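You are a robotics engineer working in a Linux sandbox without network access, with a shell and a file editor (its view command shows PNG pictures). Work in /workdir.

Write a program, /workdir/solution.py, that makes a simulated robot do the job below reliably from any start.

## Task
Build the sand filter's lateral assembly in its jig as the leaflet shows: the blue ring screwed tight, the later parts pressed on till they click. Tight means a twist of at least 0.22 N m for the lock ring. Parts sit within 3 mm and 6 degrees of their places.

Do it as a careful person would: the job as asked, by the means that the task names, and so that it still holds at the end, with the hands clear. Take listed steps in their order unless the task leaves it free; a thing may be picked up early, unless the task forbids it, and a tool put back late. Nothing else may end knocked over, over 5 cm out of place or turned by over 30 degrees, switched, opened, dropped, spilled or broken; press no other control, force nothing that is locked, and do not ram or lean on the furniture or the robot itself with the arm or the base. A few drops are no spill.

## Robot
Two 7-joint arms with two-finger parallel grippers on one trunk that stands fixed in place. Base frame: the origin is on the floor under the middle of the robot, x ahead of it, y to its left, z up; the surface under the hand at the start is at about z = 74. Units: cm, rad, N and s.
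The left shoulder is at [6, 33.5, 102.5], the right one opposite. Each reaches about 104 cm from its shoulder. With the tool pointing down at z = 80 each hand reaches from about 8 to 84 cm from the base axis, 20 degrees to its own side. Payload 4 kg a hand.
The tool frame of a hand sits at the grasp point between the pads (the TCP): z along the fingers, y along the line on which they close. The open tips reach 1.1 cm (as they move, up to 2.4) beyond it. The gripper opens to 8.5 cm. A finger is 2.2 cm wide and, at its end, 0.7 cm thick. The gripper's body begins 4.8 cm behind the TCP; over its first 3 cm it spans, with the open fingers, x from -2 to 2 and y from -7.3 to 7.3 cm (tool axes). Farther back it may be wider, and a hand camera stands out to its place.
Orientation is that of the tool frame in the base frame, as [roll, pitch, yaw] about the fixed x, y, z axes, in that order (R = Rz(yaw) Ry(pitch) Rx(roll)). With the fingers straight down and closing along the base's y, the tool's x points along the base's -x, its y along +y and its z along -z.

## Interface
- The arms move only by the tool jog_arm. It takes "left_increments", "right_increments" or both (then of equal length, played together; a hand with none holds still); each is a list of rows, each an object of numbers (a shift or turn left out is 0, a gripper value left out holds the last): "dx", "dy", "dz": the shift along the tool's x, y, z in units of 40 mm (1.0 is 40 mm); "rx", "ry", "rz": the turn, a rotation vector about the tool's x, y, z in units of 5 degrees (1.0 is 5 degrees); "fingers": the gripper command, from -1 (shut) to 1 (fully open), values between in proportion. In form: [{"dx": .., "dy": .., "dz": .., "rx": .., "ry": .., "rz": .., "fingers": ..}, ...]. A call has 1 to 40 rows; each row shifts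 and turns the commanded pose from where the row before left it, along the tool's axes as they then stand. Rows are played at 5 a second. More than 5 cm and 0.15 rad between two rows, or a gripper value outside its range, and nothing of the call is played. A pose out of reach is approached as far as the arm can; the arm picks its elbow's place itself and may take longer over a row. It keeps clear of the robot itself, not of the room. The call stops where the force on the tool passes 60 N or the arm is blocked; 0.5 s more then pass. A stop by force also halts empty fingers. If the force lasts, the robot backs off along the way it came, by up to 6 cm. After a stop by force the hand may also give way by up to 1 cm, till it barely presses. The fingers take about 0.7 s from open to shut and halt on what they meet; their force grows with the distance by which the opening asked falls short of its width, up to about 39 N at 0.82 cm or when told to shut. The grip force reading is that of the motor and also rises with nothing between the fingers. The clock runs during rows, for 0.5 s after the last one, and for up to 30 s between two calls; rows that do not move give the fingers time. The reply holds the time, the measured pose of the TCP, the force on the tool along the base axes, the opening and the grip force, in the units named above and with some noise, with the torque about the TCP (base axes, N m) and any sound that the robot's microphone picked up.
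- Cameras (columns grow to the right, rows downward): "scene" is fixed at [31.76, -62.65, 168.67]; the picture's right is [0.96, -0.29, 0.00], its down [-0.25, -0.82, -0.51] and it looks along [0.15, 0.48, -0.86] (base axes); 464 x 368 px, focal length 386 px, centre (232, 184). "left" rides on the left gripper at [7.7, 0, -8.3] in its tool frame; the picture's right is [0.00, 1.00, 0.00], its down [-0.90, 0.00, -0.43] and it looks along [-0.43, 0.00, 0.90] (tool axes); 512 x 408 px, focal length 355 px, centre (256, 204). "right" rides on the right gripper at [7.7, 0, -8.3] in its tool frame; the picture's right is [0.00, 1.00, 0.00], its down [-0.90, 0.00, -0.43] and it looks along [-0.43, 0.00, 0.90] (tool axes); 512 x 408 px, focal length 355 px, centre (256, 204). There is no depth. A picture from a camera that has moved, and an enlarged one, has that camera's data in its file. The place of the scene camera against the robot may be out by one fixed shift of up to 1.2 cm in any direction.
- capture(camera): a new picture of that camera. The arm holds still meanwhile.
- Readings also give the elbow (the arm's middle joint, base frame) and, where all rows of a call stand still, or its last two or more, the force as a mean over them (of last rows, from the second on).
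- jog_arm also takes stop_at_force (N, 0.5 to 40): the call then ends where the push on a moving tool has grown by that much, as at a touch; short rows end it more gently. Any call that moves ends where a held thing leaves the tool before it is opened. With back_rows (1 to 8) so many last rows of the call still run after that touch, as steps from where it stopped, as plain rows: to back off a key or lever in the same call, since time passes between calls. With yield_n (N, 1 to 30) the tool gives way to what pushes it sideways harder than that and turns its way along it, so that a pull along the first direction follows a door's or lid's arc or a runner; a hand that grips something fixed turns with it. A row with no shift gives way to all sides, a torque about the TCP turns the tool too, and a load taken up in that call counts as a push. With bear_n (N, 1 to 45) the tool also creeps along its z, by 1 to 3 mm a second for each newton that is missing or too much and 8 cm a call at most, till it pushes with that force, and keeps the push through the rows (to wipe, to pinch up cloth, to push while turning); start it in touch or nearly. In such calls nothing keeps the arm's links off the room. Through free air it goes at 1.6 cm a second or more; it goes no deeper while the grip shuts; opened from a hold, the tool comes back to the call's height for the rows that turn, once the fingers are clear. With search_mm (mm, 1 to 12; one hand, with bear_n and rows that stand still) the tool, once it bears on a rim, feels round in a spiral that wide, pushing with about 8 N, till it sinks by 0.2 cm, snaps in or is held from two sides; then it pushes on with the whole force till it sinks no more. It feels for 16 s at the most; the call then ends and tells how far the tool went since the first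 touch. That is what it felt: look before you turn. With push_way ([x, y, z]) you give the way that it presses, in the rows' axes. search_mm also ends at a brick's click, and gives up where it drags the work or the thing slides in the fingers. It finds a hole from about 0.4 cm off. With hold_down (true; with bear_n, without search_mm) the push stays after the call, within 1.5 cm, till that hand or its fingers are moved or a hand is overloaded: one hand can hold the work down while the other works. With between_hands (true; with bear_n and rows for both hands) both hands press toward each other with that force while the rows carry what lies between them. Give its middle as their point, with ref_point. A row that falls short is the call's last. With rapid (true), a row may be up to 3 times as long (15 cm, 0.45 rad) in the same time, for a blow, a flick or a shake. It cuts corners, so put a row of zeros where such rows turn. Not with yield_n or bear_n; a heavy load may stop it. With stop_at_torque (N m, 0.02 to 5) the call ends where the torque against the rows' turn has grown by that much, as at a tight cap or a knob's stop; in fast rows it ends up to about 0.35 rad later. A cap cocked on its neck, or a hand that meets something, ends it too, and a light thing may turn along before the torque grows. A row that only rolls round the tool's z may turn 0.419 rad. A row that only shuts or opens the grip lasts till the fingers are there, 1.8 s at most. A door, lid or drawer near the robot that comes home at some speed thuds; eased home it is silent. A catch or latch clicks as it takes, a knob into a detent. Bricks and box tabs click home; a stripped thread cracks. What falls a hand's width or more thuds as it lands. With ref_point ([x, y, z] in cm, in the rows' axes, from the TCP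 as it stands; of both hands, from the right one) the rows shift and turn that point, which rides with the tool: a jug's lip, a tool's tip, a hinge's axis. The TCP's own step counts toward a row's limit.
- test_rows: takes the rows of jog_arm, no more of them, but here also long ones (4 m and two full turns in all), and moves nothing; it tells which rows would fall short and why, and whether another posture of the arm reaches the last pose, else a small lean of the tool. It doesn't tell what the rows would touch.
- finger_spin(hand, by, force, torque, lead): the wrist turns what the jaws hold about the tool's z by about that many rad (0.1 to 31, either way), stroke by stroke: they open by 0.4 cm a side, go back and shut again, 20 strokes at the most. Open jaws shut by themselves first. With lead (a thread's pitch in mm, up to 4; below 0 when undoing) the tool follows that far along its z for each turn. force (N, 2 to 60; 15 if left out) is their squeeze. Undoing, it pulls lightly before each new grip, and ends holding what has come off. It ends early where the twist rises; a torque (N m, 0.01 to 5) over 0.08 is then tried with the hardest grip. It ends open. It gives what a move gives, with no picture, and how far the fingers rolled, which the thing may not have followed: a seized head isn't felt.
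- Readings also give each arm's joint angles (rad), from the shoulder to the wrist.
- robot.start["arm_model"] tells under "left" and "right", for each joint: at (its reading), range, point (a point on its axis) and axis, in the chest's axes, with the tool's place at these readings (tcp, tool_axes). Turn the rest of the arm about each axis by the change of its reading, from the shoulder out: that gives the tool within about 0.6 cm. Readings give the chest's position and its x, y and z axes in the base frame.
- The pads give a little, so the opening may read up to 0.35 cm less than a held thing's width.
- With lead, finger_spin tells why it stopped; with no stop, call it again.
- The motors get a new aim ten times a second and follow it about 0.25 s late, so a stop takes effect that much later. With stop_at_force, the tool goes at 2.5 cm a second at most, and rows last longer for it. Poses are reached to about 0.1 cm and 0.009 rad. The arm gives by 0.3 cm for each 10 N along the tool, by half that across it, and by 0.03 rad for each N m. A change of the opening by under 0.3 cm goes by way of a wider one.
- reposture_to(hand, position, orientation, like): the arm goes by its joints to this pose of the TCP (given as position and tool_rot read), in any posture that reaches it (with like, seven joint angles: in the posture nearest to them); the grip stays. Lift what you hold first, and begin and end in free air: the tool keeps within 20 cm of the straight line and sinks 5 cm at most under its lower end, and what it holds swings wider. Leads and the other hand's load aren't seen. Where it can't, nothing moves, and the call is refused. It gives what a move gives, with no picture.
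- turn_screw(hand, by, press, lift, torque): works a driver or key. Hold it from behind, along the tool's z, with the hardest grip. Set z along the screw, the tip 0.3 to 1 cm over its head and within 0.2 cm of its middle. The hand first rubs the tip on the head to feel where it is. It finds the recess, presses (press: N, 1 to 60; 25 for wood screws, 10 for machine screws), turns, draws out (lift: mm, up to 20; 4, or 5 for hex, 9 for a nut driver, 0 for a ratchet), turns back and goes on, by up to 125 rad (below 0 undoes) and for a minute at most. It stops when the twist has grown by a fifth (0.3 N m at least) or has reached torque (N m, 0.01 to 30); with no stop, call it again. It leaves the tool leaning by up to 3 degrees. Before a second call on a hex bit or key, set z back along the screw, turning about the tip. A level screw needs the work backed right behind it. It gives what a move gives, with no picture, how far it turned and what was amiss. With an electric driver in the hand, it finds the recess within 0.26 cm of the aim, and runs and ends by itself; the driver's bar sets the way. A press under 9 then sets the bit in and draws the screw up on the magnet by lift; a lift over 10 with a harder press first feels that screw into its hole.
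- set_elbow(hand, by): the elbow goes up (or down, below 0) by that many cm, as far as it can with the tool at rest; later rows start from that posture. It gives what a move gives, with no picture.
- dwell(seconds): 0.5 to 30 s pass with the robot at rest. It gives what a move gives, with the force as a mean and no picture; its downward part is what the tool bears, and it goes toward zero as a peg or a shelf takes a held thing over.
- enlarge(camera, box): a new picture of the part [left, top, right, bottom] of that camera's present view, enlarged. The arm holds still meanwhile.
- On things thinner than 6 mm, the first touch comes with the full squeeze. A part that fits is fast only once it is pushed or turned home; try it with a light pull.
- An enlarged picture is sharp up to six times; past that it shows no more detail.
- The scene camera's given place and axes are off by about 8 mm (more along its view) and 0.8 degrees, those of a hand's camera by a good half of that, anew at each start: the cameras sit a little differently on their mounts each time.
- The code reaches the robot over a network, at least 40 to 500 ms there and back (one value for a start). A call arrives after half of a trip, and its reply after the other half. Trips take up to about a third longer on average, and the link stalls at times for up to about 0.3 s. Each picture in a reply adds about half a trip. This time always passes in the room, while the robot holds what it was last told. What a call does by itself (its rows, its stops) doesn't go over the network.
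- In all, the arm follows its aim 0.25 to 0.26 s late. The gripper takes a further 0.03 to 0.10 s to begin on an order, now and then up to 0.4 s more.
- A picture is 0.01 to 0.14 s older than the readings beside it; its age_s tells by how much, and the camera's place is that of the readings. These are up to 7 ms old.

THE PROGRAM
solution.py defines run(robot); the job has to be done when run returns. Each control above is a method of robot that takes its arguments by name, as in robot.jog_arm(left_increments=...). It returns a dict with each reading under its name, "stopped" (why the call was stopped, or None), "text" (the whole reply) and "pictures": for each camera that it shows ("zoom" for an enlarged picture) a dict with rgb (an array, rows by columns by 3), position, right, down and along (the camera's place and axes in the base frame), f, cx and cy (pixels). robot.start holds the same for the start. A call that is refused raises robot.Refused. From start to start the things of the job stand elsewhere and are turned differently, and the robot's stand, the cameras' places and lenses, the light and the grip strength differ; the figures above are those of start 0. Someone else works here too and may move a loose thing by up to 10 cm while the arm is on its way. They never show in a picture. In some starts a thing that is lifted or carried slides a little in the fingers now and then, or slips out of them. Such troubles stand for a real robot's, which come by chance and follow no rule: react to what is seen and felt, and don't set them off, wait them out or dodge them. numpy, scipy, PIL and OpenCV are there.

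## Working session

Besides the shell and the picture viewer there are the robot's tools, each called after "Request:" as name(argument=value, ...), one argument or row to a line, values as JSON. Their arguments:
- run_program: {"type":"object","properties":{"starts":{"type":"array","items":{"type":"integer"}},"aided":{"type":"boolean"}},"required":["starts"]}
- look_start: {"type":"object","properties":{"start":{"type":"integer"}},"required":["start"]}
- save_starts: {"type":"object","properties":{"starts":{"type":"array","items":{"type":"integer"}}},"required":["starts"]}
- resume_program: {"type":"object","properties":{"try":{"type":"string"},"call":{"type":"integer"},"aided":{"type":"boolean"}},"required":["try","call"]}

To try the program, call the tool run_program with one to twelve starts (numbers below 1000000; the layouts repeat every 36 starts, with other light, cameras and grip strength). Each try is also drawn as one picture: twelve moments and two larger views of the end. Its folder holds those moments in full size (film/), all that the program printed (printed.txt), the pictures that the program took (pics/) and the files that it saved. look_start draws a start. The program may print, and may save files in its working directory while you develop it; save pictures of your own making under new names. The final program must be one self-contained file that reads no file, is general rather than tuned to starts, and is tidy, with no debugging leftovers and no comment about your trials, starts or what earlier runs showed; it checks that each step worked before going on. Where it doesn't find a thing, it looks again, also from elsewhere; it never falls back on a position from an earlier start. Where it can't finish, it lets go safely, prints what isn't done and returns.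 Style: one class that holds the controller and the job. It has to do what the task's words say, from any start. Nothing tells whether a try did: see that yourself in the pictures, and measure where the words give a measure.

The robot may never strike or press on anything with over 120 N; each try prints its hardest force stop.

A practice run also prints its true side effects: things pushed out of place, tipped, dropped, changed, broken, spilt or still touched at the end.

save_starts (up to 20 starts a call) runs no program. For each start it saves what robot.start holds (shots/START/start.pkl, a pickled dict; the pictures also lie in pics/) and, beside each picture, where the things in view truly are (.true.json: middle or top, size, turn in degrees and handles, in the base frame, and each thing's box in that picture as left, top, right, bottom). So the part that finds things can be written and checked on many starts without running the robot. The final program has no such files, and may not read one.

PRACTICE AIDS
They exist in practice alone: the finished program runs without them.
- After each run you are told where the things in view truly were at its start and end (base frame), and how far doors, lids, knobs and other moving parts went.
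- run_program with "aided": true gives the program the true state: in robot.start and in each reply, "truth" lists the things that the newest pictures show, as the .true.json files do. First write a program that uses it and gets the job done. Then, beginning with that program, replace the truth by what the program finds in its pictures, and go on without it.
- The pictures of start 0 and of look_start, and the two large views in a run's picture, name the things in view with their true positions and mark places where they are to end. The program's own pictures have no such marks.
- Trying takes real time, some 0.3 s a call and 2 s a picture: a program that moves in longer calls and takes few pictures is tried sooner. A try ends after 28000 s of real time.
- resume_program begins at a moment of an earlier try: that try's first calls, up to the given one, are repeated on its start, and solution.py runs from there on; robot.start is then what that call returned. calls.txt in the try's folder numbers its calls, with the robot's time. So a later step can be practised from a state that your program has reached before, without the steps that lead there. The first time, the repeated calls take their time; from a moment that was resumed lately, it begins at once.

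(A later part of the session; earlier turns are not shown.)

```bash
cd /workdir; cat src/c_vision.py src/d_search.py; sed -n 1,55p src/d_terrain.py
```

```text
# ---------------------------------------------------------------- pictures

def camera_pose(picture):
    axes = np.column_stack([picture[name] for name in ('right', 'down', 'along')])
    return pose_of(picture['position'], Rotation.from_matrix(axes).as_matrix())


def make_view(picture, mount, tint, tool, opening):
    """A hand camera's picture with all that measuring in it takes; mount corrects the camera's pose."""
    rgb = np.asarray(picture['rgb'])
    return Record(rgb=rgb, soft=8 * np.log(cv2.GaussianBlur(rgb.astype(np.float32), (0, 0), 0.8) + 40),
                  masks=colour_masks(rgb, tint), camera=camera_pose(picture) @ mount, focal=picture['f'],
                  centre=np.array([picture['cx'], picture['cy']]) - 0.5, tool=tool, opening=opening)


def project(view, points):
    seen = (points - view.camera[:3, 3]) @ view.camera[:3, :3]
    return view.centre + view.focal * seen[..., :2] / np.maximum(seen[..., 2:], 0.5)


def at_height(view, pixels, height):
    """Where the rays through these pixels meet a level plane."""
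    flat = (np.asarray(pixels, float) - view.centre) / view.focal
    rays = np.concatenate([flat, np.ones_like(flat[..., :1])], axis=-1) @ view.camera[:3, :3].T
    return view.camera[:3, 3] + rays * (height - view.camera[2, 3]) / rays[..., 2:]


def sample(image, pixels, outside=0.0):
    return map_coordinates(image, [pixels[..., 1], pixels[..., 0]], float, order=1, cval=outside)


def disc(radius):
    return cv2.getStructuringElement(cv2.MORPH_ELLIPSE, (2 * radius + 1,) * 2)


def pixels_per_cm(view, point):
    return view.focal / max((point - view.camera[:3, 3]) @ view.camera[:3, 2], 3.0)


def tints(rgb):
    """Red and blue against green as logarithms, and the brightness, for each pixel."""
    soft = cv2.GaussianBlur(rgb.astype(np.float32), (0, 0), 0.7) + 4
    return np.log(soft[..., 0] / soft[..., 1]), np.log(soft[..., 2] / soft[..., 1]), soft.mean(axis=2)


def table_tint(pictures):
    """The white balance of one camera: the commonest tint in its pictures that has the jig's green beside it."""
    red, blue, light = (np.concatenate([x.ravel() for x in band]) for band in zip(*map(tints, pictures)))
    lit = (light > 35) & (light < 235)
    counts = np.histogram2d(red[lit], blue[lit], 200, [(-1, 1)] * 2)[0]
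    green = np.roll(cv2.GaussianBlur(counts, (0, 0), 7), (43, -16), axis=(0, 1))
    merit = cv2.GaussianBlur(counts, (0, 0), 2.5) * np.sqrt(green)
    tint = np.array(np.unravel_index(merit.argmax(), merit.shape)) / 100 - 1
    for radius in (0.04, 0.03):
        near = lit & (np.hypot(red - tint[0], blue - tint[1]) < radius)
        tint = np.array([np.median(red[near]), np.median(blue[near])])
    return tint


def colour_masks(rgb, tint):
    """Sorts the pixels by colour, judged against the table's tint and brightness."""
    red, blue, light = tints(rgb)
    red, blue = red - tint[0], blue - tint[1]
    table = (abs(red + 0.4 * blue) < 0.055) & (abs(blue) < 0.07)
    green = (red < -0.3) & (blue > 0.03) & (blue < 0.33)
    known = np.concatenate([light[table], light[green] / 0.7])
    light = light / np.median(known if known.size > 2000 else light)
    lit = light > 0.14
    masks = {'green': green & lit,
             'wood': (red > 0.04) & (red < 0.3) & (blue < -0.05) & (blue > -0.36) & lit,
             'white': (abs(red + 0.07) < 0.085) & (blue > 0.07) & (blue < 0.24) & (light > 0.85),
             'grey': (red < -0.07) & (red > -0.27) & (blue > 0.17) & (blue < 0.38) & (light > 0.55) & (light < 1.3),
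             'blue': (red < -0.25) & (blue > 0.42) & lit,
             'red': (red > 0.38) & (abs(blue - 0.06) < 0.2) & lit,
             'orange': (red > np.where(rgb[..., 0] > 244, 0.16, 0.3)) & (blue < -0.08) & lit,
             'yellow': (abs(red) < 0.22) & (blue < -0.3) & lit,
             'black': (light < 0.43) | (light < 0.68) & (blue > 0.08) & (red > -0.3),
             'table': table & (light > 0.6) & (light < 1.3)}
    mint = (red < -0.15) & (red > -0.32) & (blue > 0.02) & (blue < 0.16)
    masks['ground'] = table & (light < 1.35) | green | mint | masks['black'] | masks['wood']
    return {name: mask.astype(np.uint8) for name, mask in masks.items()}


def visible(view, points):
    """Which points lie inside the picture and not behind the camera's own fingers."""
    pixels = project(view, points)
    inside = np.all((pixels > 3) & (pixels < np.array(view.rgb.shape[1::-1]) - 4), axis=-1)
    to_tool = inverse(view.tool)
    eye = carry(to_tool, view.camera[:3, 3])
    rays = carry(to_tool, points) - eye
    cuts = (hand_boxes(view.opening)[:8, :, None] - eye) / np.where(rays == 0, 1e-9, rays)
    enter, leave = cuts.min(axis=1).max(axis=-1), cuts.max(axis=1).min(axis=-1)
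    return inside & ~np.any((enter < leave) & (enter > 0) & (enter < 0.97), axis=0)


def hulls(kind, pose, view):
    """For each piece of a part, the corners of its outline in the picture and on the part."""
    found = []
    for body in kind.pieces:
        pixels = project(view, carry(pose, body.points))
        order = cv2.convexHull(pixels.astype(np.float32), returnPoints=False).ravel()
        found.append((pixels[order], body.points[order], body.colour))
    return found


def silhouette(view, polygons):
    mask = np.zeros(view.rgb.shape[:2], np.uint8)
    for polygon in polygons:
        cv2.fillPoly(mask, [np.round(polygon * 16).astype(np.int32)], 1, shift=4)
    return mask


def edges(kind, pose, view, spacing=4.0):
    """Points along the edges that a part shows: (on the part, normal in the picture, colour inside)."""
    loops = hulls(kind, pose, view)
    covered = silhouette(view, [pixels for pixels, _, _ in loops])
    for rim in kind.rims:
        points = carry(pose, rim)
        if unit(view.camera[:3, 3] - points[0]) @ unit(np.cross(points[1] - points[0], points[2] - points[1])) > 0.2:
            loops.append((project(view, points), rim, None))
    found = []
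    for pixels, corners, colour in loops:
        steps = np.roll(pixels, -1, axis=0) - pixels
        lengths = np.linalg.norm(steps, axis=1) + 1e-9
        points, sides = resample(corners, lengths, np.clip(lengths.sum() / 24, 1.0, spacing))
        normals = (steps[:, ::-1] * [1, -1] / lengths[:, None])[sides]
        keep = visible(view, carry(pose, points))
        if colour:
            keep &= sample(covered, project(view, carry(pose, points)) + 2.0 * normals) == 0
        if keep.any():
            found.append((points[keep], normals[keep], colour))
    return found


def edge_offsets(view, pixels, normals, colour, reach):
    """How far along its normal the likeliest edge lies from each pixel, and whether there is one."""
    step = max(0.5, reach / 16)
    offsets = np.arange(-round(reach / step) - 4, round(reach / step) + 5) * step
    spots = (pixels[:, None] + offsets[None, :, None] * normals[:, None]).astype(np.float32)
    profile = cv2.remap(view.soft, spots[..., 0], spots[..., 1], cv2.INTER_LINEAR, borderMode=cv2.BORDER_REPLICATE)
    slope = np.linalg.norm(profile[:, 5:-3] - profile[:, 3:-5], axis=2)
    merit = np.sqrt(slope) * np.exp(-0.6 * (offsets[4:-4] / reach) ** 2)
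    if colour:
        mask = sample(view.masks[colour], spots)
        merit *= 0.3 + np.maximum(mask[:, :-8] + mask[:, 1:-7] - mask[:, 8:] - mask[:, 7:-1], 0) / 2
    peak = (slope[:, 1:-1] >= slope[:, :-2]) & (slope[:, 1:-1] > np.maximum(slope[:, 2:], 0.22))
    rows, best = np.arange(len(pixels)), np.argmax(merit[:, 1:-1] * peak, axis=1) + 1
    before, top, after = (slope[rows, best + k] for k in (-1, 0, 1))
    fine = np.clip(0.5 * (before - after) / np.minimum(before - 2 * top + after, -1e-6), -0.5, 0.5)
    return offsets[best + 4] + fine * step, peak[rows, best - 1]


def edge_equations(kind, pose, view, reach):
    """A row for each edge point found, and the count of those sought.

    A row holds the point's offset in cm, then its derivatives by the part's motion, by the
    camera's motion and by the blur that makes an outline seem to swell or shrink.
    """
    scale = pixels_per_cm(view, pose[:3, 3])
    axes, equations, sought = view.camera[:3, :3], [np.zeros((0, 14))], 0
    for points, normals, colour in edges(kind, pose, view):
        points = carry(pose, points)
        offsets, found = edge_offsets(view, project(view, points), normals, colour, max(reach * scale, 2.0))
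        seen = (points - view.camera[:3, 3]) @ axes
        slant = -np.sum(normals * seen[:, :2], axis=1) / seen[:, 2]
        slope = np.column_stack([normals, slant]) * view.focal / seen[:, 2:]
        in_base = slope @ axes.T
        rows = np.column_stack([offsets, in_base, np.cross(points - pose[:3, 3], in_base),
                                -slope, np.cross(slope, seen), np.full(len(points), bool(colour))])
        equations.append(rows[found] / scale)
        sought += len(points)
    return np.vstack(equations), sought


def fit(kind, pose, views, spread, reaches, frame=np.eye(3), lens=0.0):
    """Moves a part's pose until its edges lie on those in the views.

    spread is the doubt about the given pose: three shifts and three turns in the axes of frame.
    With lens > 0 the camera's mounting is fitted too, and the views are corrected in place.
    """
    doubt = np.concatenate([spread, np.repeat([0.5, 0.01], 3) * lens, [0.5]]) + 1e-6
    basis = np.eye(13)
    basis[:3, :3] = basis[3:6, 3:6] = frame
    total = np.zeros(13)
    for reach in reaches:
        blocks = [edge_equations(kind, pose, view, reach)[0] for view in views]
        counts = [len(rows) for rows in blocks]
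        noise = np.repeat([max(reach / 4, 0.5 / pixels_per_cm(view, pose[:3, 3])) for view in views], counts)
        weight = np.repeat([min(1, 25 / (count + 1)) for count in counts], counts) / noise ** 2
        offsets, slopes = np.vstack(blocks)[:, 0], np.vstack(blocks)[:, 1:] @ basis
        change = np.zeros(13)
        for slack in (4, 2, 1.5, 1.5, 1.5):
            trust = weight / (1 + ((offsets - slopes @ change) / (slack * noise)) ** 2) ** 2
            change = np.linalg.solve(slopes.T * trust @ slopes + np.diag(doubt ** -2.0),
                                     slopes.T @ (trust * offsets) - total / doubt ** 2)
        total[:12] += change[:12]
        pose = pose_of(pose[:3, 3] + frame @ change[:3], turn(frame @ change[3:6]) @ pose[:3, :3])
        for view in views if lens else ():
            view.camera = view.camera @ pose_of(change[6:9], turn(change[9:12]))
    return pose


def support(kind, pose, views):
    """The share of a part's edges that the views show where the pose puts them, blur allowed for."""
    hits = sought = 0
    for view in views:
        rows, count = edge_equations(kind, pose, view, 0.12)
        outline = rows[:, -1] > 0
        swell = np.clip(np.median(rows[outline, 0]), -0.05, 0.05) if outline.any() else 0
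        hits += np.sum(abs(rows[:, 0] - swell * outline) < max(0.05, 0.8 / pixels_per_cm(view, pose[:3, 3])))
        sought += count
    return hits / max(sought, 30)


def track(kind, guesses, views, spread, frame=np.eye(3)):
    """The best of a narrow and a wide fit from each guess in turn, until one is convincing, and its support."""
    best, most = guesses[0], 0
    for guess in guesses:
        for reaches in ((0.2, 0.15, 0.1, 0.08), (0.8, 0.5, 0.3, 0.2, 0.12, 0.08)):
            pose = fit(kind, guess, views, spread, reaches, frame)
            share = support(kind, pose, views)
            if share > most + (0.02 if guess is guesses[0] else 0.08):
                best, most = pose, share
        if most > 0.75:
            break
    return best, most


# ---------------------------------------------------------------- finding things

FAINT, LIKELY, CERTAIN = 0.2, 0.55, 0.85        # grades of likeness
WORK_RADIUS, FARTHEST = 68, 98                  # parts are sought so far from the hub and so far ahead


def find_jig(views, table):
    """The middle of the green disc, or None."""
    x, y = np.meshgrid(np.arange(10, 110, 0.5), np.arange(-70, 70, 0.5), indexing='ij')
    spots = np.column_stack([x.ravel(), y.ravel(), np.full(x.size, table + JIG_HEIGHT)])
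    green, seen = np.zeros(x.size), np.zeros(x.size)
    for view in views:
        shown = visible(view, spots)
        green += shown * sample(view.masks['green'], project(view, spots))
        seen += shown
    radius = np.hypot(*np.mgrid[-40:41, -40:41]) / 2
    pattern = ((radius > 7) & (radius < JIG_RADIUS)) * 1.0 - ((radius > JIG_RADIUS) & (radius < JIG_RADIUS + 3))
    match = cv2.filter2D((green / np.maximum(seen, 1)).reshape(x.shape), -1, pattern / np.sum(pattern > 0))
    return spots[match.argmax()] if match.max() > 0.5 else None


def match_hub(view, pose):
    """How well the hub's lit top faces match the picture, and the pixel of its middle where they do."""
    size = 12 / pixels_per_cm(view, pose[:3, 3])
    picture = cv2.resize(view.rgb[..., 0], None, fx=size, fy=size, interpolation=cv2.INTER_AREA)
    middle = project(view, pose[:3, 3])
    faces = np.zeros((161, 161), np.uint8)
    cv2.fillPoly(faces, [np.round(16 * ((project(view, carry(pose, rim)) - middle) * size + 80)).astype(np.int32)
                         for rim in HUB.rims], 255, cv2.LINE_AA, 4)
    picture, faces = (cv2.GaussianBlur(image.astype(np.float32), (0, 0), 1) for image in (picture, faces))
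    _, score, _, corner = cv2.minMaxLoc(cv2.matchTemplate(picture, faces, cv2.TM_CCOEFF_NORMED))
    return score, (np.array(corner) + 80.5) / size - 0.5


def calibrate(views, plain, guess):
    """Fits the hub and the camera's mounting to views of the hub; the first so many show it plainly from above.

    Returns the hub's pose, the correction of the camera's pose and the share of edges found.
    """
    turned = [guess @ spun(angle) for angle in np.radians(np.arange(0, 45, 5))]
    hub = max(turned, key=lambda pose: sum(match_hub(view, pose)[0] for view in views[:plain]))
    pixels = [match_hub(view, hub)[1] for view in views[:plain]]
    cameras = [view.camera for view in views]

    def misfit(change):
        for view, camera in zip(views, cameras):
            view.camera = camera @ pose_of(change[3:6], turn(change[6:]))
        errors = [(project(view, hub[:3, 3] + change[:3]) - pixel) / pixels_per_cm(view, hub[:3, 3])
                  for view, pixel in zip(views, pixels)]
        return np.concatenate([np.ravel(errors) / 0.06, change / np.repeat([3, 0.5, 0.01], 3)])

    change = least_squares(misfit, np.zeros(9), loss='soft_l1').x
    misfit(change)
    hub = fit(HUB, shifted(hub, change[:3]), views, np.array([0.5, 0.5, 0.5, 0.002, 0.002, 0.1]),
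              reaches=(0.3, 0.3, 0.2, 0.2, 0.12, 0.08, 0.08), lens=1.0)
    turned = [hub @ spun(k * np.pi / 4) for k in range(8)]
    hub = max(turned, key=lambda pose: support(Record(pieces=[], rims=HUB.rims[2:4]), pose, views))
    return hub, inverse(cameras[0]) @ views[0].camera, support(HUB, hub, views)


def rests(kind, table):
    """Poses in which a part can rest on the table; the two ways round of a lying one count as one."""
    poses = []
    if kind is not LATERAL:
        poses += [pose_of(UP * (table + kind.half_length), turn(UP * spin))
                  for spin in (np.radians([0, 15, 30]) if kind is COVER else [0])]
    if kind.half_length > 0.8 * kind.radius:
        count = int(np.clip(6 * kind.half_length, 6, 36))
        poses += [pose_of(UP * (table + kind.radius), turn(swing(UP, level(np.pi * k / count)))) for k in range(count)]
    return poses


def variants(kind, pose):
    """The poses in which a part has much the same outline as in this one."""
    if kind is COVER:
        return [pose @ spun(k * np.pi / 4) for k in range(8)]
    if kind is RING:
        return [pose if pose[2, 2] > 0 else pose @ FLIP]
    poses = [pose, pose @ FLIP] if pose[2, 2] < 0.7 or kind in (CUP, STANDPIPE) else [pose]
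    if kind is TUBE:
        poses = [other @ pose_of(UP * slide) for other in poses for slide in ((0, -1, 1), range(-3, 4))[len(poses) - 1]]
    return poses


def outline_pattern(kind, pose, view, size):
    """Weights about the part's middle: for its colour just inside its outline, against it just outside."""
    middle = project(view, pose[:3, 3])
    loops = [(pixels - middle) * size for pixels, _, _ in hulls(kind, pose, view)]
    half = np.ceil(abs(np.vstack(loops)).max(axis=0)).astype(int) + 4
    body = np.zeros(2 * half[::-1] + 1, np.uint8)
    for loop in loops:
        cv2.fillPoly(body, [np.round((loop + half) * 16).astype(np.int32)], 1, shift=4)
    inner, outer = body - cv2.erode(body, disc(3)), cv2.dilate(body, disc(3)) - body
    return (inner / inner.sum() - outer / outer.sum()).astype(np.float32)


def outline_map(kind, view, poses):
    """For each pixel, how well the part's outline fits with its middle there, and in which of the poses."""
    size = 6 * (view.camera[2, 3] - poses[0][2, 3]) / view.focal
    mask = cv2.resize(view.masks[kind.colour].astype(np.float32), None, fx=size, fy=size, interpolation=cv2.INTER_AREA)
    best, which = np.zeros_like(mask), np.zeros(mask.shape, int)
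    _, _, blobs, middles = cv2.connectedComponentsWithStats(cv2.dilate((mask > 0.4).astype(np.uint8), disc(2)))
    for (left, top, width, height, area), middle in zip(blobs[1:], middles[1:]):
        if area < 36 * kind.radius * kind.half_length + 30:
            continue
        window = np.s_[max(top - 3, 0):top + height + 3, max(left - 3, 0):left + width + 3]
        for number, pose in enumerate(poses):
            there = pose_of(at_height(view, (middle + 0.5) / size - 0.5, pose[2, 3]), pose[:3, :3])
            if 8 < gap(there, view.camera) < 3 * (view.camera[2, 3] - pose[2, 3]):
                score = cv2.filter2D(mask[window], -1, outline_pattern(kind, there, view, size),
                                     borderType=cv2.BORDER_CONSTANT)
                which[window][score > best[window]] = number
                best[window] = np.maximum(best[window], score)
    full = view.rgb.shape[1::-1]
    return cv2.resize(best, full), cv2.resize(which.astype(np.uint8), full, interpolation=cv2.INTER_NEAREST)


def sightings(kind, views, table):
    """Rough poses, the likeliest first, where several views agree on the part's outline."""
    poses = rests(kind, table)
    maps = [outline_map(kind, view, poses) for view in views]
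    loose = [cv2.dilate(score, disc(2)) for score, _ in maps]
    found = []
    for view, (score, which) in zip(views, maps):
        for row, column in np.argwhere((score > 0.3) & (score == cv2.dilate(score, disc(5)))):
            rest, rises = poses[which[row, column]], np.arange(0, 9, 0.3)
            ray = np.array([at_height(view, (column, row), rest[2, 3] + rise) for rise in rises])
            shown = np.array([visible(other, ray) for other in views])
            votes = np.array([sample(image, project(other, ray)) for other, image in zip(views, loose)])
            merit = (votes * shown).sum(axis=0) / (shown.sum(axis=0) + 0.3) - 0.02 * rises
            found.append((merit.max() + 0.2 * score[row, column], pose_of(ray[merit.argmax()], rest[:3, :3])))
    kept = []
    for merit, pose in sorted(found, key=lambda entry: -entry[0]):
        if merit > 0.3 and all(gap(pose, other) > 1.2 or abs(pose[:3, 2] @ other[:3, 2]) < 0.9 for other in kept):
            kept.append(pose)
    return kept


def likeness(kind, pose, views):
    """From 0 to 1: how far the views show the part's edges and colours where the pose puts them."""
    tinted = []
    for colour in {body.colour for body in kind.pieces}:
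        shares = []
        for view in views:
            for points, normals, _ in (edge for edge in edges(kind, pose, view) if edge[2] == colour):
                pixels = project(view, carry(pose, points))
                step = normals * max(0.25 * pixels_per_cm(view, pose[:3, 3]), 2)
                shares.append(sample(view.masks[colour], pixels - step) - sample(view.masks[colour], pixels + step))
        share = np.mean(np.concatenate(shares)) if shares else 0.0
        tinted.append(min(share / 0.6, 1) if colour == kind.colour else 0.75 + 0.25 * np.clip(share / 0.3, 0, 1))
    return support(kind, pose, views) * np.prod(tinted)


def right_way_round(pose, view):
    """The pose of a lying screen, turned end for end if its ribs show where its smooth sleeve should be."""
    side = np.cross(pose[:3, 2], np.cross(view.camera[:3, 3] - pose[:3, 3], pose[:3, 2]))
    stations = np.arange(0.35, 1.1, 0.02)
    points = pose[:3, 3] + SCREEN.radius * unit(side) + np.outer((1, -1), stations)[..., None] * pose[:3, 2]
    ribs = np.hanning(len(stations) - 1) * np.exp(2j * np.pi * stations[1:] / RIB_PITCH)
    above, below = abs(np.diff(sample(view.soft[..., 1], project(view, points))) @ ribs)
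    return pose @ FLIP if below > 2 * above + 0.1 else pose


def refine(kind, pose, views, tilt=None):
    """The pose near a rough one, either way round, that suits the views best, and its likeness."""
    tilt = tilt or (0.15 if pose[2, 2] < 0.7 else 0.02)
    spread = np.array([1, 1, 0.7, tilt, tilt, 0.2])
    pose = fit(kind, pose, views, spread, (0.9, 0.6, 0.4, 0.25))
    tried = [fit(kind, other, views, spread / 2, (0.3, 0.15, 0.1)) for other in variants(kind, pose)]
    return max(((other, likeness(kind, other, views)) for other in tried), key=lambda entry: entry[1])


def refine_any_way(kind, poses, views, table):
    """Like refine, from several poses; a stubby part that doesn't match well is tried in every attitude."""
    def merit(entry):
        return entry[1] - max(table - 0.4 - carry(entry[0], kind.points)[:, 2].min(), 0)

    best = max((refine(kind, pose, views) for pose in poses), key=merit)
    if best[1] < (CERTAIN if kind.flat else 0.75) and kind.half_length < 2 * kind.radius:
        axes = [np.sqrt(1 - height ** 2) * level(2.4 * number) + height * UP
                for number, height in enumerate(np.linspace(1, -1, 25))]
        tumbled = [pose_of(best[0][:3, 3], turn(swing(UP, axis))) for axis in axes]
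        other = max((refine(kind, pose, views, 0.3) for pose in tumbled), key=merit)
        if merit(other) > merit(best) + 0.03:
            return other
    return best


def spine(part):
    length = max(part.kind.half_length - part.kind.radius, 0)
    return carry(part.pose, np.outer(np.linspace(-length, length, 15), UP))


def motion(kind, before, after):
    """How far the farthest-moved point of a part goes from one pose to another."""
    return np.linalg.norm(carry(after, kind.points) - carry(before, kind.points), axis=1).max()


def separation(part, other):
    """Roughly the free space between two parts; below zero they overlap."""
    return np.linalg.norm(spine(part)[:, None] - spine(other), axis=2).min() - part.kind.radius - other.kind.radius


def showing(views, pose):
    return [view for view in views if visible(view, pose[None, :3, 3])[0]]


def distinct(part, others):
    return all(separation(part, other) > -1.2 for other in others if other.kind.colour == part.kind.colour)


def detect(kind, views, hub, known, lift):
    """What might be new parts of that kind about the hub, some lift over the table; the likeliest first."""
    found = []
    rough = [pose for pose in sightings(kind, views, hub[2, 3] - HUB_HEIGHT + lift)
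             if gap(pose, hub) < WORK_RADIUS and pose[0, 3] < FARTHEST]
    for pose in rough[:6 + 3 * len(kind.seats)]:
        part, seen = Record(kind=kind, pose=pose, shunned=[]), showing(views, pose)
        if seen and distinct(part, known + [other for other in found if other.score > CERTAIN]):
            part.pose, score = refine(kind, pose, seen)
            part.score = score if len(seen) > 1 else min(score, CERTAIN)
            found.append(part)
    return sorted((part for part in found if part.score > FAINT), key=lambda part: -part.score)


# ---------------------------------------------------------------- obstacles

CELL, MAP_CORNER, MAP_SHAPE = 0.25, np.array([5.0, -85.0]), (440, 680)
BOARD_HEIGHT, TALLEST = 1.0, 28
TOUCHING = 10           # the cost of a pose in which the hand touches something
HOPELESS = 50           # the cost from which on a move isn't tried


def map_index(points):
    index = np.clip(np.round((points[..., :2] - MAP_CORNER) / CELL).astype(int), 0, np.array(MAP_SHAPE) - 1)
    return index[..., 0], index[..., 1]


def footprint(points):
    corners = cv2.convexHull(((points[:, :2] - MAP_CORNER)[:, ::-1] / CELL).astype(np.float32))
    return cv2.fillConvexPoly(np.zeros(MAP_SHAPE, np.uint8), np.round(corners * 16).astype(np.int32), 1, shift=4)


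def stamp(heights, points):
    """Raises the map to the highest of the points, all over their hull."""
    np.maximum(heights, np.float32(points[:, 2].max()), out=heights, where=footprint(points) > 0)


def jig_bodies(hub):
    """The corners of the jig's disc and cradles and of the hub's posts, spigot and tube."""
    cradle = np.array(list(product((12.8, 13.8), (-2.0, 2.0), (-1.6,))))
    bodies = [circle(JIG_HEIGHT - HUB_HEIGHT, JIG_RADIUS), np.vstack(HUB.rims[4:]), HUB.rims[2], HUB.rims[0]]
    return [carry(hub, body) for body in bodies + [cradle @ slot.T for slot in SLOTS]]


def strange_things(view, hub, parts):
    """The pixels that show neither table, boards and floor nor the jig, a known part or the fingers."""
    bodies = [np.vstack(jig_bodies(hub))] + [carry(part.pose, part.kind.points) for part in parts]
    bodies += [carry(view.tool, np.array(list(product(*box.T)))) for box in hand_boxes(view.opening)[:6]]
    ahead = [body for body in bodies if np.all((body - view.camera[:3, 3]) @ view.camera[:3, 2] > 1)]
    known = silhouette(view, [cv2.convexHull(project(view, body).astype(np.float32)) for body in ahead])
    strange = cv2.morphologyEx(1 - (view.masks['ground'] | cv2.dilate(known, disc(2))), cv2.MORPH_OPEN, disc(2))
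    strange = cv2.morphologyEx(strange, cv2.MORPH_CLOSE, disc(6))
    outlines, _ = cv2.findContours(strange, cv2.RETR_EXTERNAL, cv2.CHAIN_APPROX_SIMPLE)
    return cv2.drawContours(strange, outlines, -1, 1, -1)


def share_shown(views, masks, points):
    """In what share of the views that show a point it lies on their mask; nan where none shows it."""
    shown = np.array([visible(view, points) for view in views])
    hits = np.array([sample(mask, project(view, points)) for view, mask in zip(views, masks)])
    return np.sum(hits * shown, axis=0) / np.where(shown.any(axis=0), shown.sum(axis=0), np.nan)


def map_table(views, hub, parts):
    """Maps of the heights of all but the parts, and of where the table is bare.

    A strange thing counts as solid from the table up to where some view looks past it.
    """
    table = hub[2, 3] - HUB_HEIGHT
```

Request:
run_program(
  starts=[26,27,28,29,30,31,32,33,34,35],
  aided=false,
)

```text
start 26: the program ran to its end; ended at 1220 s after 477 calls; force stops 0; side effects: none; picture: runs/036_start26/film.png
truly, at the start (base frame, cm): slotted lateral middle [30.8, 15.7, 76.0], turned -40.0 degrees; slotted lateral middle [25.9, 0.0, 75.3], turned -88.0 degrees; slotted lateral middle [39.8, 22.9, 76.1], turned 92.0 degrees; slotted lateral middle [44.6, 23.0, 76.1], turned 92.0 degrees; slotted lateral middle [29.2, -38.7, 75.2], turned 76.0 degrees; slotted lateral middle [58.4, -11.3, 75.2], turned 44.0 degrees; slotted lateral middle [40.5, -24.8, 76.1], turned -105.0 degrees; slotted lateral middle [45.2, -26.1, 76.1], turned -105.0 degrees; hub cover middle [57.5, 23.5, 74.9], turned -50.0 degrees; lock ring middle [37.5, 35.6, 74.8], turned 157.0 degrees; standpipe middle [34.6, -8.5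, 77.0], turned -13.0 degrees; air bleed tube middle [54.7, -26.9, 82.0], turned -78.0 degrees; bleed screen middle [39.4, -37.9, 75.3], turned -162.0 degrees; diffuser cup middle [70.6, -23.0, 76.5], turned 139.0 degrees; sand shield middle [56.0, 40.6, 75.4], turned 122.0 degrees; lateral board middle [37.4, 22.8, 74.6], turned -88.0 degrees
truly, at the end (base frame, cm): slotted lateral middle [53.4, -4.3, 77.1], turned -23.0 degrees; slotted lateral middle [48.1, -9.4, 77.2], turned -69.0 degrees; slotted lateral middle [40.7, -9.4, 77.1], turned -114.0 degrees; slotted lateral middle [53.5, 3.1, 77.1], turned 22.0 degrees; slotted lateral middle [48.3, 8.4, 77.1], turned 67.0 degrees; slotted lateral middle [40.9, 8.4, 77.1], turned 111.0 degrees; slotted lateral middle [35.6, 3.3, 77.1], turned 156.0 degrees; slotted lateral middle [35.6, -4.2, 77.1], turned -159.0 degrees; hub cover middle [44.4, -0.6, 79.7], turned -90.0 degrees; lock ring middle [44.5, -0.5, 81.4], turned 97.0 degrees; standpipe middle [44.5, -0.5, 87.7], turned -141.0 degrees; air bleed tube middle [40.8, -0.5, 83.4], turned -40.0 degrees; bleed screen middle [40.8, -0.5, 90.2], turned -107.0 degrees; diffuser cup middle [44.5, -0.5, 97.7], turned 173.0 degrees; sand shield middle [44.5, -0.5, 101.0], turned 72.0 degrees; sample tube middle [40.5, 55.0, 77.8], turned -90.0 degrees
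The assembly is complete.

start 27: the program ran to its end; ended at 913 s after 421 calls; force stops 0; side effects: none; picture: runs/036_start27/film.png
truly, at the start (base frame, cm): slotted lateral middle [39.2, 21.4, 75.2], turned 79.0 degrees; slotted lateral middle [42.6, 48.3, 75.2], turned -134.0 degrees; slotted lateral middle [50.4, 33.6, 76.1], turned 92.0 degrees; slotted lateral middle [67.3, 46.4, 75.2], turned 171.0 degrees; slotted lateral middle [40.6, -6.6, 75.6], turned 96.0 degrees; slotted lateral middle [70.9, -28.9, 75.2], turned 16.0 degrees; slotted lateral middle [41.6, -18.1, 76.1], turned 175.0 degrees; slotted lateral middle [71.2, 3.9, 75.2], turned -121.0 degrees; hub cover middle [69.5, 32.9, 74.9], turned 97.0 degrees; lock ring middle [75.0, 55.0, 74.8], turned 165.0 degrees; standpipe middle [62.0, -10.3, 83.5], turned 39.0 degrees; air bleed tube middle [68.1, -13.8, 82.0], turned -87.0 degrees; bleed screen middle [72.2, -8.0, 75.3], turned 163.0 degrees; diffuser cup middle [83.4, -9.7, 76.5], turned 175.0 degrees; sand shield middle [55.6, 52.1, 75.4], turned 100.0 degrees; lateral board middle [48.0, 35.2, 74.6], turned -89.0 degrees
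truly, at the end (base frame, cm): slotted lateral middle [63.4, 13.2, 77.1], turned 22.0 degrees; slotted lateral middle [50.9, 0.5, 77.1], turned -111.0 degrees; slotted lateral middle [58.2, 18.4, 77.1], turned 67.0 degrees; slotted lateral middle [50.8, 18.5, 77.1], turned 112.0 degrees; slotted lateral middle [45.6, 13.2, 77.1], turned 158.0 degrees; slotted lateral middle [63.5, 5.9, 77.1], turned -22.0 degrees; slotted lateral middle [45.6, 5.8, 77.1], turned -158.0 degrees; slotted lateral middle [58.1, 0.5, 77.1], turned -69.0 degrees; hub cover middle [54.6, 9.5, 79.7], turned -89.0 degrees; lock ring middle [54.5, 9.5, 81.4], turned 107.0 degrees; standpipe middle [54.5, 9.5, 87.7], turned 63.0 degrees; air bleed tube middle [50.8, 9.4, 83.4], turned -62.0 degrees; bleed screen middle [50.8, 9.4, 90.2], turned -175.0 degrees; diffuser cup middle [54.5, 9.5, 97.7], turned -156.0 degrees; sand shield middle [54.5, 9.5, 101.0], turned 48.0 degrees; teal stopper middle [42.5, 66.0, 75.1], turned -90.0 degrees
The assembly is complete.

start 28: the program ran to its end; ended at 1040 s after 441 calls; force stops 0; side effects: none; picture: runs/036_start28/film.png
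truly, at the start (base frame, cm): slotted lateral middle [32.0, -0.2, 75.3], turned 81.0 degrees; slotted lateral middle [47.8, 42.3, 75.2], turned -49.0 degrees; slotted lateral middle [42.3, 12.1, 75.2], turned 176.0 degrees; slotted lateral middle [50.7, 20.0, 76.1], turned 90.0 degrees; slotted lateral middle [33.3, -44.4, 75.2], turned -60.0 degrees; slotted lateral middle [72.3, -45.9, 75.2], turned -5.0 degrees; slotted lateral middle [55.8, -49.7, 75.2], turned -9.0 degrees; slotted lateral middle [33.8, -16.0, 75.2], turned 118.0 degrees; hub cover middle [64.6, 14.3, 74.9], turned -163.0 degrees; lock ring middle [64.3, 27.7, 74.8], turned 166.0 degrees; standpipe middle [64.7, -25.4, 83.5], turned 138.0 degrees; air bleed tube middle [64.1, -31.5, 82.0], turned -53.0 degrees; bleed screen middle [41.1, -50.1, 75.3], turned 39.0 degrees; diffuser cup middle [51.9, -42.3, 76.5], turned -11.0 degrees; sand shield middle [35.1, 31.0, 75.4], turned 171.0 degrees; lateral board middle [43.5, -31.0, 74.6], turned -90.0 degrees
truly, at the end (base frame, cm): slotted lateral middle [53.1, 3.5, 77.2], turned 69.0 degrees; slotted lateral middle [40.6, -9.2, 77.1], turned -158.0 degrees; slotted lateral middle [53.1, -14.5, 77.1], turned -69.0 degrees; slotted lateral middle [45.7, 3.5, 77.1], turned 113.0 degrees; slotted lateral middle [58.5, -9.1, 77.1], turned -22.0 degrees; slotted lateral middle [58.5, -1.8, 77.1], turned 22.0 degrees; slotted lateral middle [40.6, -1.7, 77.1], turned 156.0 degrees; slotted lateral middle [45.8, -14.5, 77.1], turned -113.0 degrees; hub cover middle [49.6, -5.5, 79.7], turned -89.0 degrees; lock ring middle [49.5, -5.5, 81.4], turned 128.0 degrees; standpipe middle [49.5, -5.5, 87.7], turned 167.0 degrees; air bleed tube middle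 [45.8, -5.6, 83.4], turned 28.0 degrees; bleed screen middle [45.8, -5.6, 90.2], turned 110.0 degrees; diffuser cup middle [49.5, -5.5, 97.7], turned 30.0 degrees; sand shield middle [49.5, -5.5, 101.0], turned 71.0 degrees; twin comparator block middle [45.5, 60.5, 78.0], turned -86.0 degrees
The assembly is complete.

start 29: the program ran to its end; ended at 883 s after 381 calls; force stops 0; side effects: none; picture: runs/036_start29/film.png
truly, at the start (base frame, cm): slotted lateral middle [46.7, 18.2, 76.1], turned 94.0 degrees; slotted lateral middle [77.4, 26.5, 75.2], turned -43.0 degrees; slotted lateral middle [40.7, 16.9, 75.2], turned 92.0 degrees; slotted lateral middle [61.1, 19.2, 76.1], turned 94.0 degrees; slotted lateral middle [43.1, -10.7, 75.2], turned -70.0 degrees; slotted lateral middle [84.6, -37.2, 75.2], turned -120.0 degrees; slotted lateral middle [52.5, -44.0, 75.2], turned -122.0 degrees; slotted lateral middle [73.5, -41.8, 75.2], turned 36.0 degrees; hub cover middle [75.1, 10.5, 74.9], turned -27.0 degrees; lock ring middle [48.9, 40.0, 74.8], turned 44.0 degrees; standpipe middle [47.8, -22.1, 83.5], turned -2.0 degrees; air bleed tube middle [69.6, -25.1, 82.0], turned -71.0 degrees; bleed screen middle [86.6, -21.7, 75.3], turned 143.0 degrees; diffuser cup middle [63.2, -42.5, 76.5], turned -89.0 degrees; sand shield middle [59.8, 31.8, 75.4], turned -54.0 degrees; lateral board middle [53.9, 18.7, 74.6], turned -86.0 degrees
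truly, at the end (base frame, cm): slotted lateral middle [55.7, 3.4, 77.1], turned 113.0 degrees; slotted lateral middle [68.4, -1.8, 77.1], turned 22.0 degrees; slotted lateral middle [50.6, -1.8, 77.1], turned 158.0 degrees; slotted lateral middle [63.2, 3.5, 77.1], turned 67.0 degrees; slotted lateral middle [63.1, -14.4, 77.1], turned -69.0 degrees; slotted lateral middle [50.5, -9.2, 77.1], turned -158.0 degrees; slotted lateral middle [55.8, -14.4, 77.1], turned -113.0 degrees; slotted lateral middle [68.5, -9.2, 77.1], turned -23.0 degrees; hub cover middle [59.5, -5.6, 79.7], turned -89.0 degrees; lock ring middle [59.5, -5.5, 81.4], turned -4.0 degrees; standpipe middle [59.5, -5.5, 87.7], turned 8.0 degrees; air bleed tube middle [55.8, -5.6, 83.4], turned -51.0 degrees; bleed screen middle [55.8, -5.6, 90.2], turned 154.0 degrees; diffuser cup middle [59.5, -5.5, 97.7], turned -52.0 degrees; sand shield middle [59.5, -5.5, 101.0], turned -123.0 degrees; red stopper middle [47.5, 57.5, 75.1], turned -90.0 degrees
The assembly is complete.

start 30: the program ran to its end; ended at 918 s after 419 calls; force stops 0; side effects: none; picture: runs/036_start30/film.png
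truly, at the start (base frame, cm): slotted lateral middle [34.9, 19.4, 75.2], turned -134.0 degrees; slotted lateral middle [36.7, 45.2, 75.9], turned 46.0 degrees; slotted lateral middle [41.1, 26.0, 75.3], turned 10.0 degrees; slotted lateral middle [63.2, 41.7, 75.2], turned -32.0 degrees; slotted lateral middle [34.4, -29.7, 75.2], turned -75.0 degrees; slotted lateral middle [33.2, 1.9, 75.2], turned -85.0 degrees; slotted lateral middle [55.7, -16.3, 75.2], turned 91.0 degrees; slotted lateral middle [67.5, -4.9, 75.2], turned 120.0 degrees; hub cover middle [63.9, 28.1, 74.9], turned -85.0 degrees; lock ring middle [36.2, 57.0, 74.8], turned -28.0 degrees; standpipe middle [45.6, -24.8, 83.5], turned -99.0 degrees; air bleed tube middle [65.0, -17.3, 82.0], turned -101.0 degrees; bleed screen middle [31.0, -12.7, 75.3], turned 39.0 degrees; diffuser cup middle [61.8, -32.3, 76.5], turned 178.0 degrees; sand shield middle [50.1, 53.5, 75.4], turned 124.0 degrees; stirrer middle [54.5, 68.5, 79.2], turned -90.0 degrees
truly, at the end (base frame, cm): slotted lateral middle [40.6, 13.3, 77.1], turned 156.0 degrees; slotted lateral middle [58.4, 13.2, 77.1], turned 22.0 degrees; slotted lateral middle [58.5, 5.9, 77.2], turned -22.0 degrees; slotted lateral middle [45.7, 0.5, 77.1], turned -114.0 degrees; slotted lateral middle [40.6, 5.6, 77.1], turned -156.0 degrees; slotted lateral middle [53.1, 0.5, 77.1], turned -69.0 degrees; slotted lateral middle [53.3, 18.4, 77.1], turned 66.0 degrees; slotted lateral middle [45.7, 18.5, 77.1], turned 113.0 degrees; hub cover middle [49.6, 9.4, 79.7], turned -89.0 degrees; lock ring middle [49.5, 9.5, 81.4], turned -100.0 degrees; standpipe middle [49.5, 9.5, 87.7], turned -67.0 degrees; air bleed tube middle [45.8, 9.4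, 83.4], turned -71.0 degrees; bleed screen middle [45.8, 9.4, 90.2], turned 53.0 degrees; diffuser cup middle [49.5, 9.5, 97.7], turned -139.0 degrees; sand shield middle [49.5, 9.5, 101.0], turned 71.0 degrees; sample tube middle [45.5, 65.0, 77.8], turned -90.0 degrees
The assembly is complete.

start 31: the program ran to its end; ended at 946 s after 413 calls; force stops 0; side effects: none; picture: runs/036_start31/film.png
truly, at the start (base frame, cm): slotted lateral middle [41.3, 18.1, 75.2], turned -81.0 degrees; slotted lateral middle [51.2, 25.8, 76.1], turned 170.0 degrees; slotted lateral middle [68.5, 41.8, 75.2], turned -148.0 degrees; slotted lateral middle [60.7, 25.0, 76.1], turned 90.0 degrees; slotted lateral middle [47.2, -17.3, 75.7], turned -39.0 degrees; slotted lateral middle [50.0, -40.4, 75.2], turned -110.0 degrees; slotted lateral middle [62.6, -37.0, 75.2], turned 14.0 degrees; slotted lateral middle [95.3, -18.0, 75.2], turned -130.0 degrees; hub cover middle [73.6, 23.5, 74.9], turned 114.0 degrees; lock ring middle [57.6, 37.0, 74.8], turned 10.0 degrees; standpipe middle [68.8, -26.1, 83.5], turned 104.0 degrees; air bleed tube middle [74.8, -24.3, 82.0], turned -98.0 degrees; bleed screen middle [64.8, -43.7, 75.3], turned 53.0 degrees; diffuser cup middle [74.7, -40.9, 76.5], turned 27.0 degrees; sand shield middle [48.2, 42.0, 75.4], turned 125.0 degrees; lateral board middle [53.5, 25.0, 74.6], turned -90.0 degrees
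truly, at the end (base frame, cm): slotted lateral middle [68.4, -4.2, 77.1], turned -23.0 degrees; slotted lateral middle [55.9, 8.4, 77.1], turned 111.0 degrees; slotted lateral middle [50.6, 3.2, 77.1], turned 156.0 degrees; slotted lateral middle [63.2, 8.5, 77.1], turned 67.0 degrees; slotted lateral middle [55.8, -9.4, 77.1], turned -114.0 degrees; slotted lateral middle [50.6, -4.2, 77.1], turned -158.0 degrees; slotted lateral middle [63.3, -9.4, 77.1], turned -68.0 degrees; slotted lateral middle [68.5, 3.3, 77.1], turned 22.0 degrees; hub cover middle [59.6, -0.5, 79.7], turned -89.0 degrees; lock ring middle [59.5, -0.5, 81.4], turned -38.0 degrees; standpipe middle [59.5, -0.5, 87.7], turned 134.0 degrees; air bleed tube middle [55.8, -0.6, 83.4], turned -75.0 degrees; bleed screen middle [55.8, -0.6, 90.2], turned 90.0 degrees; diffuser cup middle [59.5, -0.5, 97.7], turned 67.0 degrees; sand shield middle [59.5, -0.5, 101.0], turned 131.0 degrees; teal stopper middle [47.5, 56.0, 75.1], turned -90.0 degrees
The assembly is complete.

start 32: the program ran to its end; ended at 919 s after 371 calls; force stops 0; side effects: none; picture: runs/036_start32/film.png
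truly, at the start (base frame, cm): slotted lateral middle [41.9, 8.0, 75.2], turned 74.0 degrees; slotted lateral middle [48.5, 37.4, 75.2], turned -73.0 degrees; slotted lateral middle [55.9, 20.0, 76.1], turned 90.0 degrees; slotted lateral middle [60.7, 20.0, 76.1], turned 90.0 degrees; slotted lateral middle [43.2, -18.0, 75.7], turned 110.0 degrees; slotted lateral middle [46.6, -43.6, 75.2], turned -24.0 degrees; slotted lateral middle [63.5, -41.5, 75.2], turned -24.0 degrees; slotted lateral middle [58.5, -29.0, 76.1], turned -94.0 degrees; hub cover middle [73.1, 21.4, 74.9], turned -56.0 degrees; lock ring middle [69.2, 36.8, 74.8], turned -34.0 degrees; standpipe middle [70.2, -29.1, 75.8], turned -156.0 degrees; air bleed tube middle [80.6, -26.5, 82.0], turned -93.0 degrees; bleed screen middle [66.0, -31.2, 75.3], turned -5.0 degrees; diffuser cup middle [77.0, -42.2, 76.5], turned 16.0 degrees; sand shield middle [56.8, 32.9, 75.4], turned 158.0 degrees; lateral board middle [51.3, -28.5, 74.6], turned -94.0 degrees
truly, at the end (base frame, cm): slotted lateral middle [55.8, 3.5, 77.1], turned 112.0 degrees; slotted lateral middle [63.2, 3.5, 77.1], turned 68.0 degrees; slotted lateral middle [55.9, -14.4, 77.1], turned -112.0 degrees; slotted lateral middle [68.5, -1.8, 77.1], turned 21.0 degrees; slotted lateral middle [50.6, -9.2, 77.1], turned -157.0 degrees; slotted lateral middle [50.6, -1.7, 77.1], turned 156.0 degrees; slotted lateral middle [68.4, -9.2, 77.1], turned -23.0 degrees; slotted lateral middle [63.2, -14.5, 77.1], turned -68.0 degrees; hub cover middle [59.6, -5.4, 79.7], turned -90.0 degrees; lock ring middle [59.5, -5.5, 81.4], turned -84.0 degrees; standpipe middle [59.5, -5.5, 87.7], turned 60.0 degrees; air bleed tube middle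 [55.8, -5.5, 83.4], turned -64.0 degrees; bleed screen middle [55.8, -5.5, 90.2], turned 10.0 degrees; diffuser cup middle [59.5, -5.5, 97.7], turned 52.0 degrees; sand shield middle [59.5, -5.5, 101.0], turned 172.0 degrees; red stopper middle [47.5, 57.5, 75.1], turned -90.0 degrees
The assembly is complete.

start 33: the program ran to its end; ended at 1049 s after 432 calls; force stops 0; side effects: none; picture: runs/036_start33/film.png
truly, at the start (base frame, cm): slotted lateral middle [35.7, 33.2, 75.3], turned -73.0 degrees; slotted lateral middle [46.5, 47.8, 75.2], turned -162.0 degrees; slotted lateral middle [51.5, 33.8, 76.1], turned 104.0 degrees; slotted lateral middle [69.7, 18.9, 75.2], turned 121.0 degrees; slotted lateral middle [38.4, -17.2, 75.2], turned 95.0 degrees; slotted lateral middle [64.2, -33.2, 75.2], turned -28.0 degrees; slotted lateral middle [54.3, -17.0, 76.1], turned -87.0 degrees; slotted lateral middle [42.3, -30.0, 75.2], turned -138.0 degrees; hub cover middle [69.9, 37.4, 74.9], turned 85.0 degrees; lock ring middle [53.1, 56.9, 74.8], turned -2.0 degrees; standpipe middle [52.2, -28.2, 83.5], turned -68.0 degrees; air bleed tube middle [67.1, -17.0, 82.0], turned -93.0 degrees; bleed screen middle [80.9, -21.8, 75.3], turned 121.0 degrees; diffuser cup middle [70.4, -5.0, 76.5], turned 148.0 degrees; sand shield middle [64.6, 56.9, 75.4], turned 162.0 degrees; lateral board middle [49.1, 33.2, 74.6], turned -76.0 degrees
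truly, at the end (base frame, cm): slotted lateral middle [63.4, 13.1, 77.2], turned 21.0 degrees; slotted lateral middle [50.7, 18.5, 77.1], turned 113.0 degrees; slotted lateral middle [58.3, 18.4, 77.1], turned 66.0 degrees; slotted lateral middle [45.5, 5.9, 77.1], turned -159.0 degrees; slotted lateral middle [45.6, 13.1, 77.1], turned 157.0 degrees; slotted lateral middle [63.5, 5.9, 77.1], turned -21.0 degrees; slotted lateral middle [58.1, 0.6, 77.1], turned -68.0 degrees; slotted lateral middle [50.8, 0.6, 77.1], turned -113.0 degrees; hub cover middle [54.6, 9.5, 79.7], turned -90.0 degrees; lock ring middle [54.5, 9.5, 81.4], turned -69.0 degrees; standpipe middle [54.5, 9.5, 87.7], turned -37.0 degrees; air bleed tube middle [50.8, 9.4, 83.4], turned -65.0 degrees; bleed screen middle [50.8, 9.4, 90.2], turned 159.0 degrees; diffuser cup middle [54.5, 9.5, 97.7], turned 165.0 degrees; sand shield middle [54.5, 9.5, 101.0], turned 116.0 degrees; teal stopper middle [42.5, 66.0, 75.1], turned -90.0 degrees
The assembly is complete.

start 34: the program ran to its end; ended at 922 s after 385 calls; force stops 0; side effects: none; picture: runs/036_start34/film.png
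truly, at the start (base frame, cm): slotted lateral middle [36.3, 30.0, 76.1], turned 90.0 degrees; slotted lateral middle [38.9, 19.0, 75.2], turned -145.0 degrees; slotted lateral middle [52.7, 46.0, 75.2], turned -22.0 degrees; slotted lateral middle [68.9, 14.1, 75.2], turned -10.0 degrees; slotted lateral middle [37.0, -21.3, 76.1], turned -93.0 degrees; slotted lateral middle [58.0, -10.4, 75.2], turned 24.0 degrees; slotted lateral middle [46.5, -21.9, 76.1], turned -93.0 degrees; slotted lateral middle [33.1, -7.3, 75.2], turned 96.0 degrees; hub cover middle [65.2, 28.4, 74.9], turned -70.0 degrees; lock ring middle [37.4, 47.3, 74.8], turned 131.0 degrees; standpipe middle [67.3, -30.4, 83.5], turned 96.0 degrees; air bleed tube middle [67.6, -18.7, 82.0], turned -98.0 degrees; bleed screen middle [39.5, -12.0, 75.3], turned 70.0 degrees; diffuser cup middle [42.6, -36.3, 76.5], turned -84.0 degrees; sand shield middle [70.3, 42.2, 75.4], turned -107.0 degrees; lateral board middle [43.5, 30.0, 74.6], turned -90.0 degrees
truly, at the end (base frame, cm): slotted lateral middle [53.3, 13.5, 77.1], turned 66.0 degrees; slotted lateral middle [40.6, 0.9, 77.1], turned -158.0 degrees; slotted lateral middle [58.4, 0.8, 77.1], turned -23.0 degrees; slotted lateral middle [40.5, 8.3, 77.1], turned 156.0 degrees; slotted lateral middle [45.8, -4.5, 77.1], turned -111.0 degrees; slotted lateral middle [58.4, 8.1, 77.1], turned 21.0 degrees; slotted lateral middle [53.1, -4.4, 77.1], turned -68.0 degrees; slotted lateral middle [45.8, 13.5, 77.1], turned 112.0 degrees; hub cover middle [49.5, 4.5, 79.7], turned -90.0 degrees; lock ring middle [49.5, 4.5, 81.4], turned 60.0 degrees; standpipe middle [49.5, 4.5, 87.7], turned 138.0 degrees; air bleed tube middle [45.8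, 4.5, 83.4], turned -64.0 degrees; bleed screen middle [45.8, 4.5, 90.2], turned 61.0 degrees; diffuser cup middle [49.5, 4.5, 97.7], turned -38.0 degrees; sand shield middle [49.5, 4.5, 101.0], turned -146.0 degrees; sample tube middle [45.5, 60.0, 77.8], turned -90.0 degrees
The assembly is complete.

start 35: the program ran to its end; ended at 1022 s after 395 calls; force stops 0; side effects: none; picture: runs/036_start35/film.png
truly, at the start (base frame, cm): slotted lateral middle [28.5, 34.3, 75.2], turned 98.0 degrees; slotted lateral middle [31.8, 11.6, 75.6], turned -152.0 degrees; slotted lateral middle [34.1, 21.0, 76.1], turned -27.0 degrees; slotted lateral middle [46.1, 19.8, 76.1], turned 88.0 degrees; slotted lateral middle [29.2, -16.8, 75.2], turned 103.0 degrees; slotted lateral middle [35.5, -31.9, 76.1], turned -100.0 degrees; slotted lateral middle [40.2, -32.7, 76.1], turned -100.0 degrees; slotted lateral middle [64.0, -42.1, 75.2], turned 162.0 degrees; hub cover middle [58.8, 16.9, 74.9], turned -70.0 degrees; lock ring middle [64.3, 36.0, 74.8], turned 58.0 degrees; standpipe middle [65.8, -25.0, 83.5], turned 32.0 degrees; air bleed tube middle [55.2, -24.9, 82.0], turned -101.0 degrees; bleed screen middle [51.0, -39.8, 75.3], turned 9.0 degrees; diffuser cup middle [37.6, -45.6, 76.5], turned -29.0 degrees; sand shield middle [43.0, 39.8, 75.4], turned -41.0 degrees; lateral board middle [38.9, 20.1, 74.6], turned -92.0 degrees
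truly, at the end (base frame, cm): slotted lateral middle [53.4, -1.9, 77.1], turned 21.0 degrees; slotted lateral middle [35.5, -1.9, 77.1], turned 159.0 degrees; slotted lateral middle [53.5, -9.2, 77.1], turned -22.0 degrees; slotted lateral middle [48.2, 3.4, 77.1], turned 67.0 degrees; slotted lateral middle [40.8, 3.4, 77.1], turned 112.0 degrees; slotted lateral middle [40.7, -14.5, 77.1], turned -114.0 degrees; slotted lateral middle [35.6, -9.2, 77.1], turned -158.0 degrees; slotted lateral middle [48.2, -14.5, 77.1], turned -68.0 degrees; hub cover middle [44.5, -5.5, 79.7], turned -89.0 degrees; lock ring middle [44.5, -5.5, 81.4], turned -2.0 degrees; standpipe middle [44.5, -5.5, 87.7], turned 61.0 degrees; air bleed tube middle [40.8, -5.6, 83.4], turned -76.0 degrees; bleed screen middle [40.8, -5.6, 90.2], turned 61.0 degrees; diffuser cup middle [44.5, -5.5, 97.7], turned 30.0 degrees; sand shield middle [44.5, -5.5, 101.0], turned -99.0 degrees; twin comparator block middle [40.5, 60.5, 78.0], turned -86.0 degrees
The assembly is complete.
```

```bash
cd /workdir; cmp solution.py runs/036_start26/solution.py && echo same; ls runs/036_start26 runs/036_start26/film; ls runs/036_start26/pics | head -8; awk '{$1="";$2="";print}' runs/036_start*/calls.txt | sort | uniq -c | sort -rn | head -20; for s in $(seq 26 35); do echo "$s: captures at $(grep capture runs/036_start$s/calls.txt | awk '{printf "%s(%d) ",$1,$2}' | cut -d' ' -f9-) | spins $(grep -c finger_spin runs/036_start$s/calls.txt)"; done; cat mont.py
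```

```text
same
runs/036_start26:
calls.txt
film
film.png
pics
printed.txt
solution.py

runs/036_start26/film:
00_0s.png
01_49s.png
02_76s.png
03_123s.png
04_196s.png
05_280s.png
06_357s.png
07_515s.png
08_711s.png
09_964s.png
10_1069s.png
11_1220s.png
000_left.json
000_left.png
000_right.json
000_right.png
000_scene.json
000_scene.png
011_left.json
011_left.png
   2639   s jog_arm
   1351   s enlarge
     92   s capture
     30   s finger_spin
     23   s reposture_to
26: captures at 192(501) 194(504) 196(507)  | spins 3
27: captures at  | spins 3
28: captures at  | spins 3
29: captures at 255(544) 257(546) 259(549)  | spins 3
30: captures at 179(393) 181(395) 183(398)  | spins 3
31: captures at  | spins 3
32: captures at  | spins 3
33: captures at 96(278) 98(281) 100(284)  | spins 3
34: captures at  | spins 3
35: captures at  | spins 3
import sys
from PIL import Image, ImageDraw
def mont(files,out,cols=3,scale=1.0,label=True):
    ims=[Image.open(f).convert('RGB') for f in files]
    w=int(max(i.width for i in ims)*scale);h=int(max(i.height for i in ims)*scale)
    rows=(len(ims)+cols-1)//cols
    M=Image.new('RGB',(w*cols,h*rows))
    for k,i in enumerate(ims):
        i=i.resize((int(i.width*scale),int(i.height*scale)),Image.LANCZOS)
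        if label: ImageDraw.Draw(i).text((3,3),files[k].replace('pics/','')[-32:],fill=(255,255,0))
        M.paste(i,((k%cols)*w,(k//cols)*h))
    M.save(out)
if __name__=='__main__':
    mont(sys.argv[4:],sys.argv[1],int(sys.argv[2]),float(sys.argv[3]))
```

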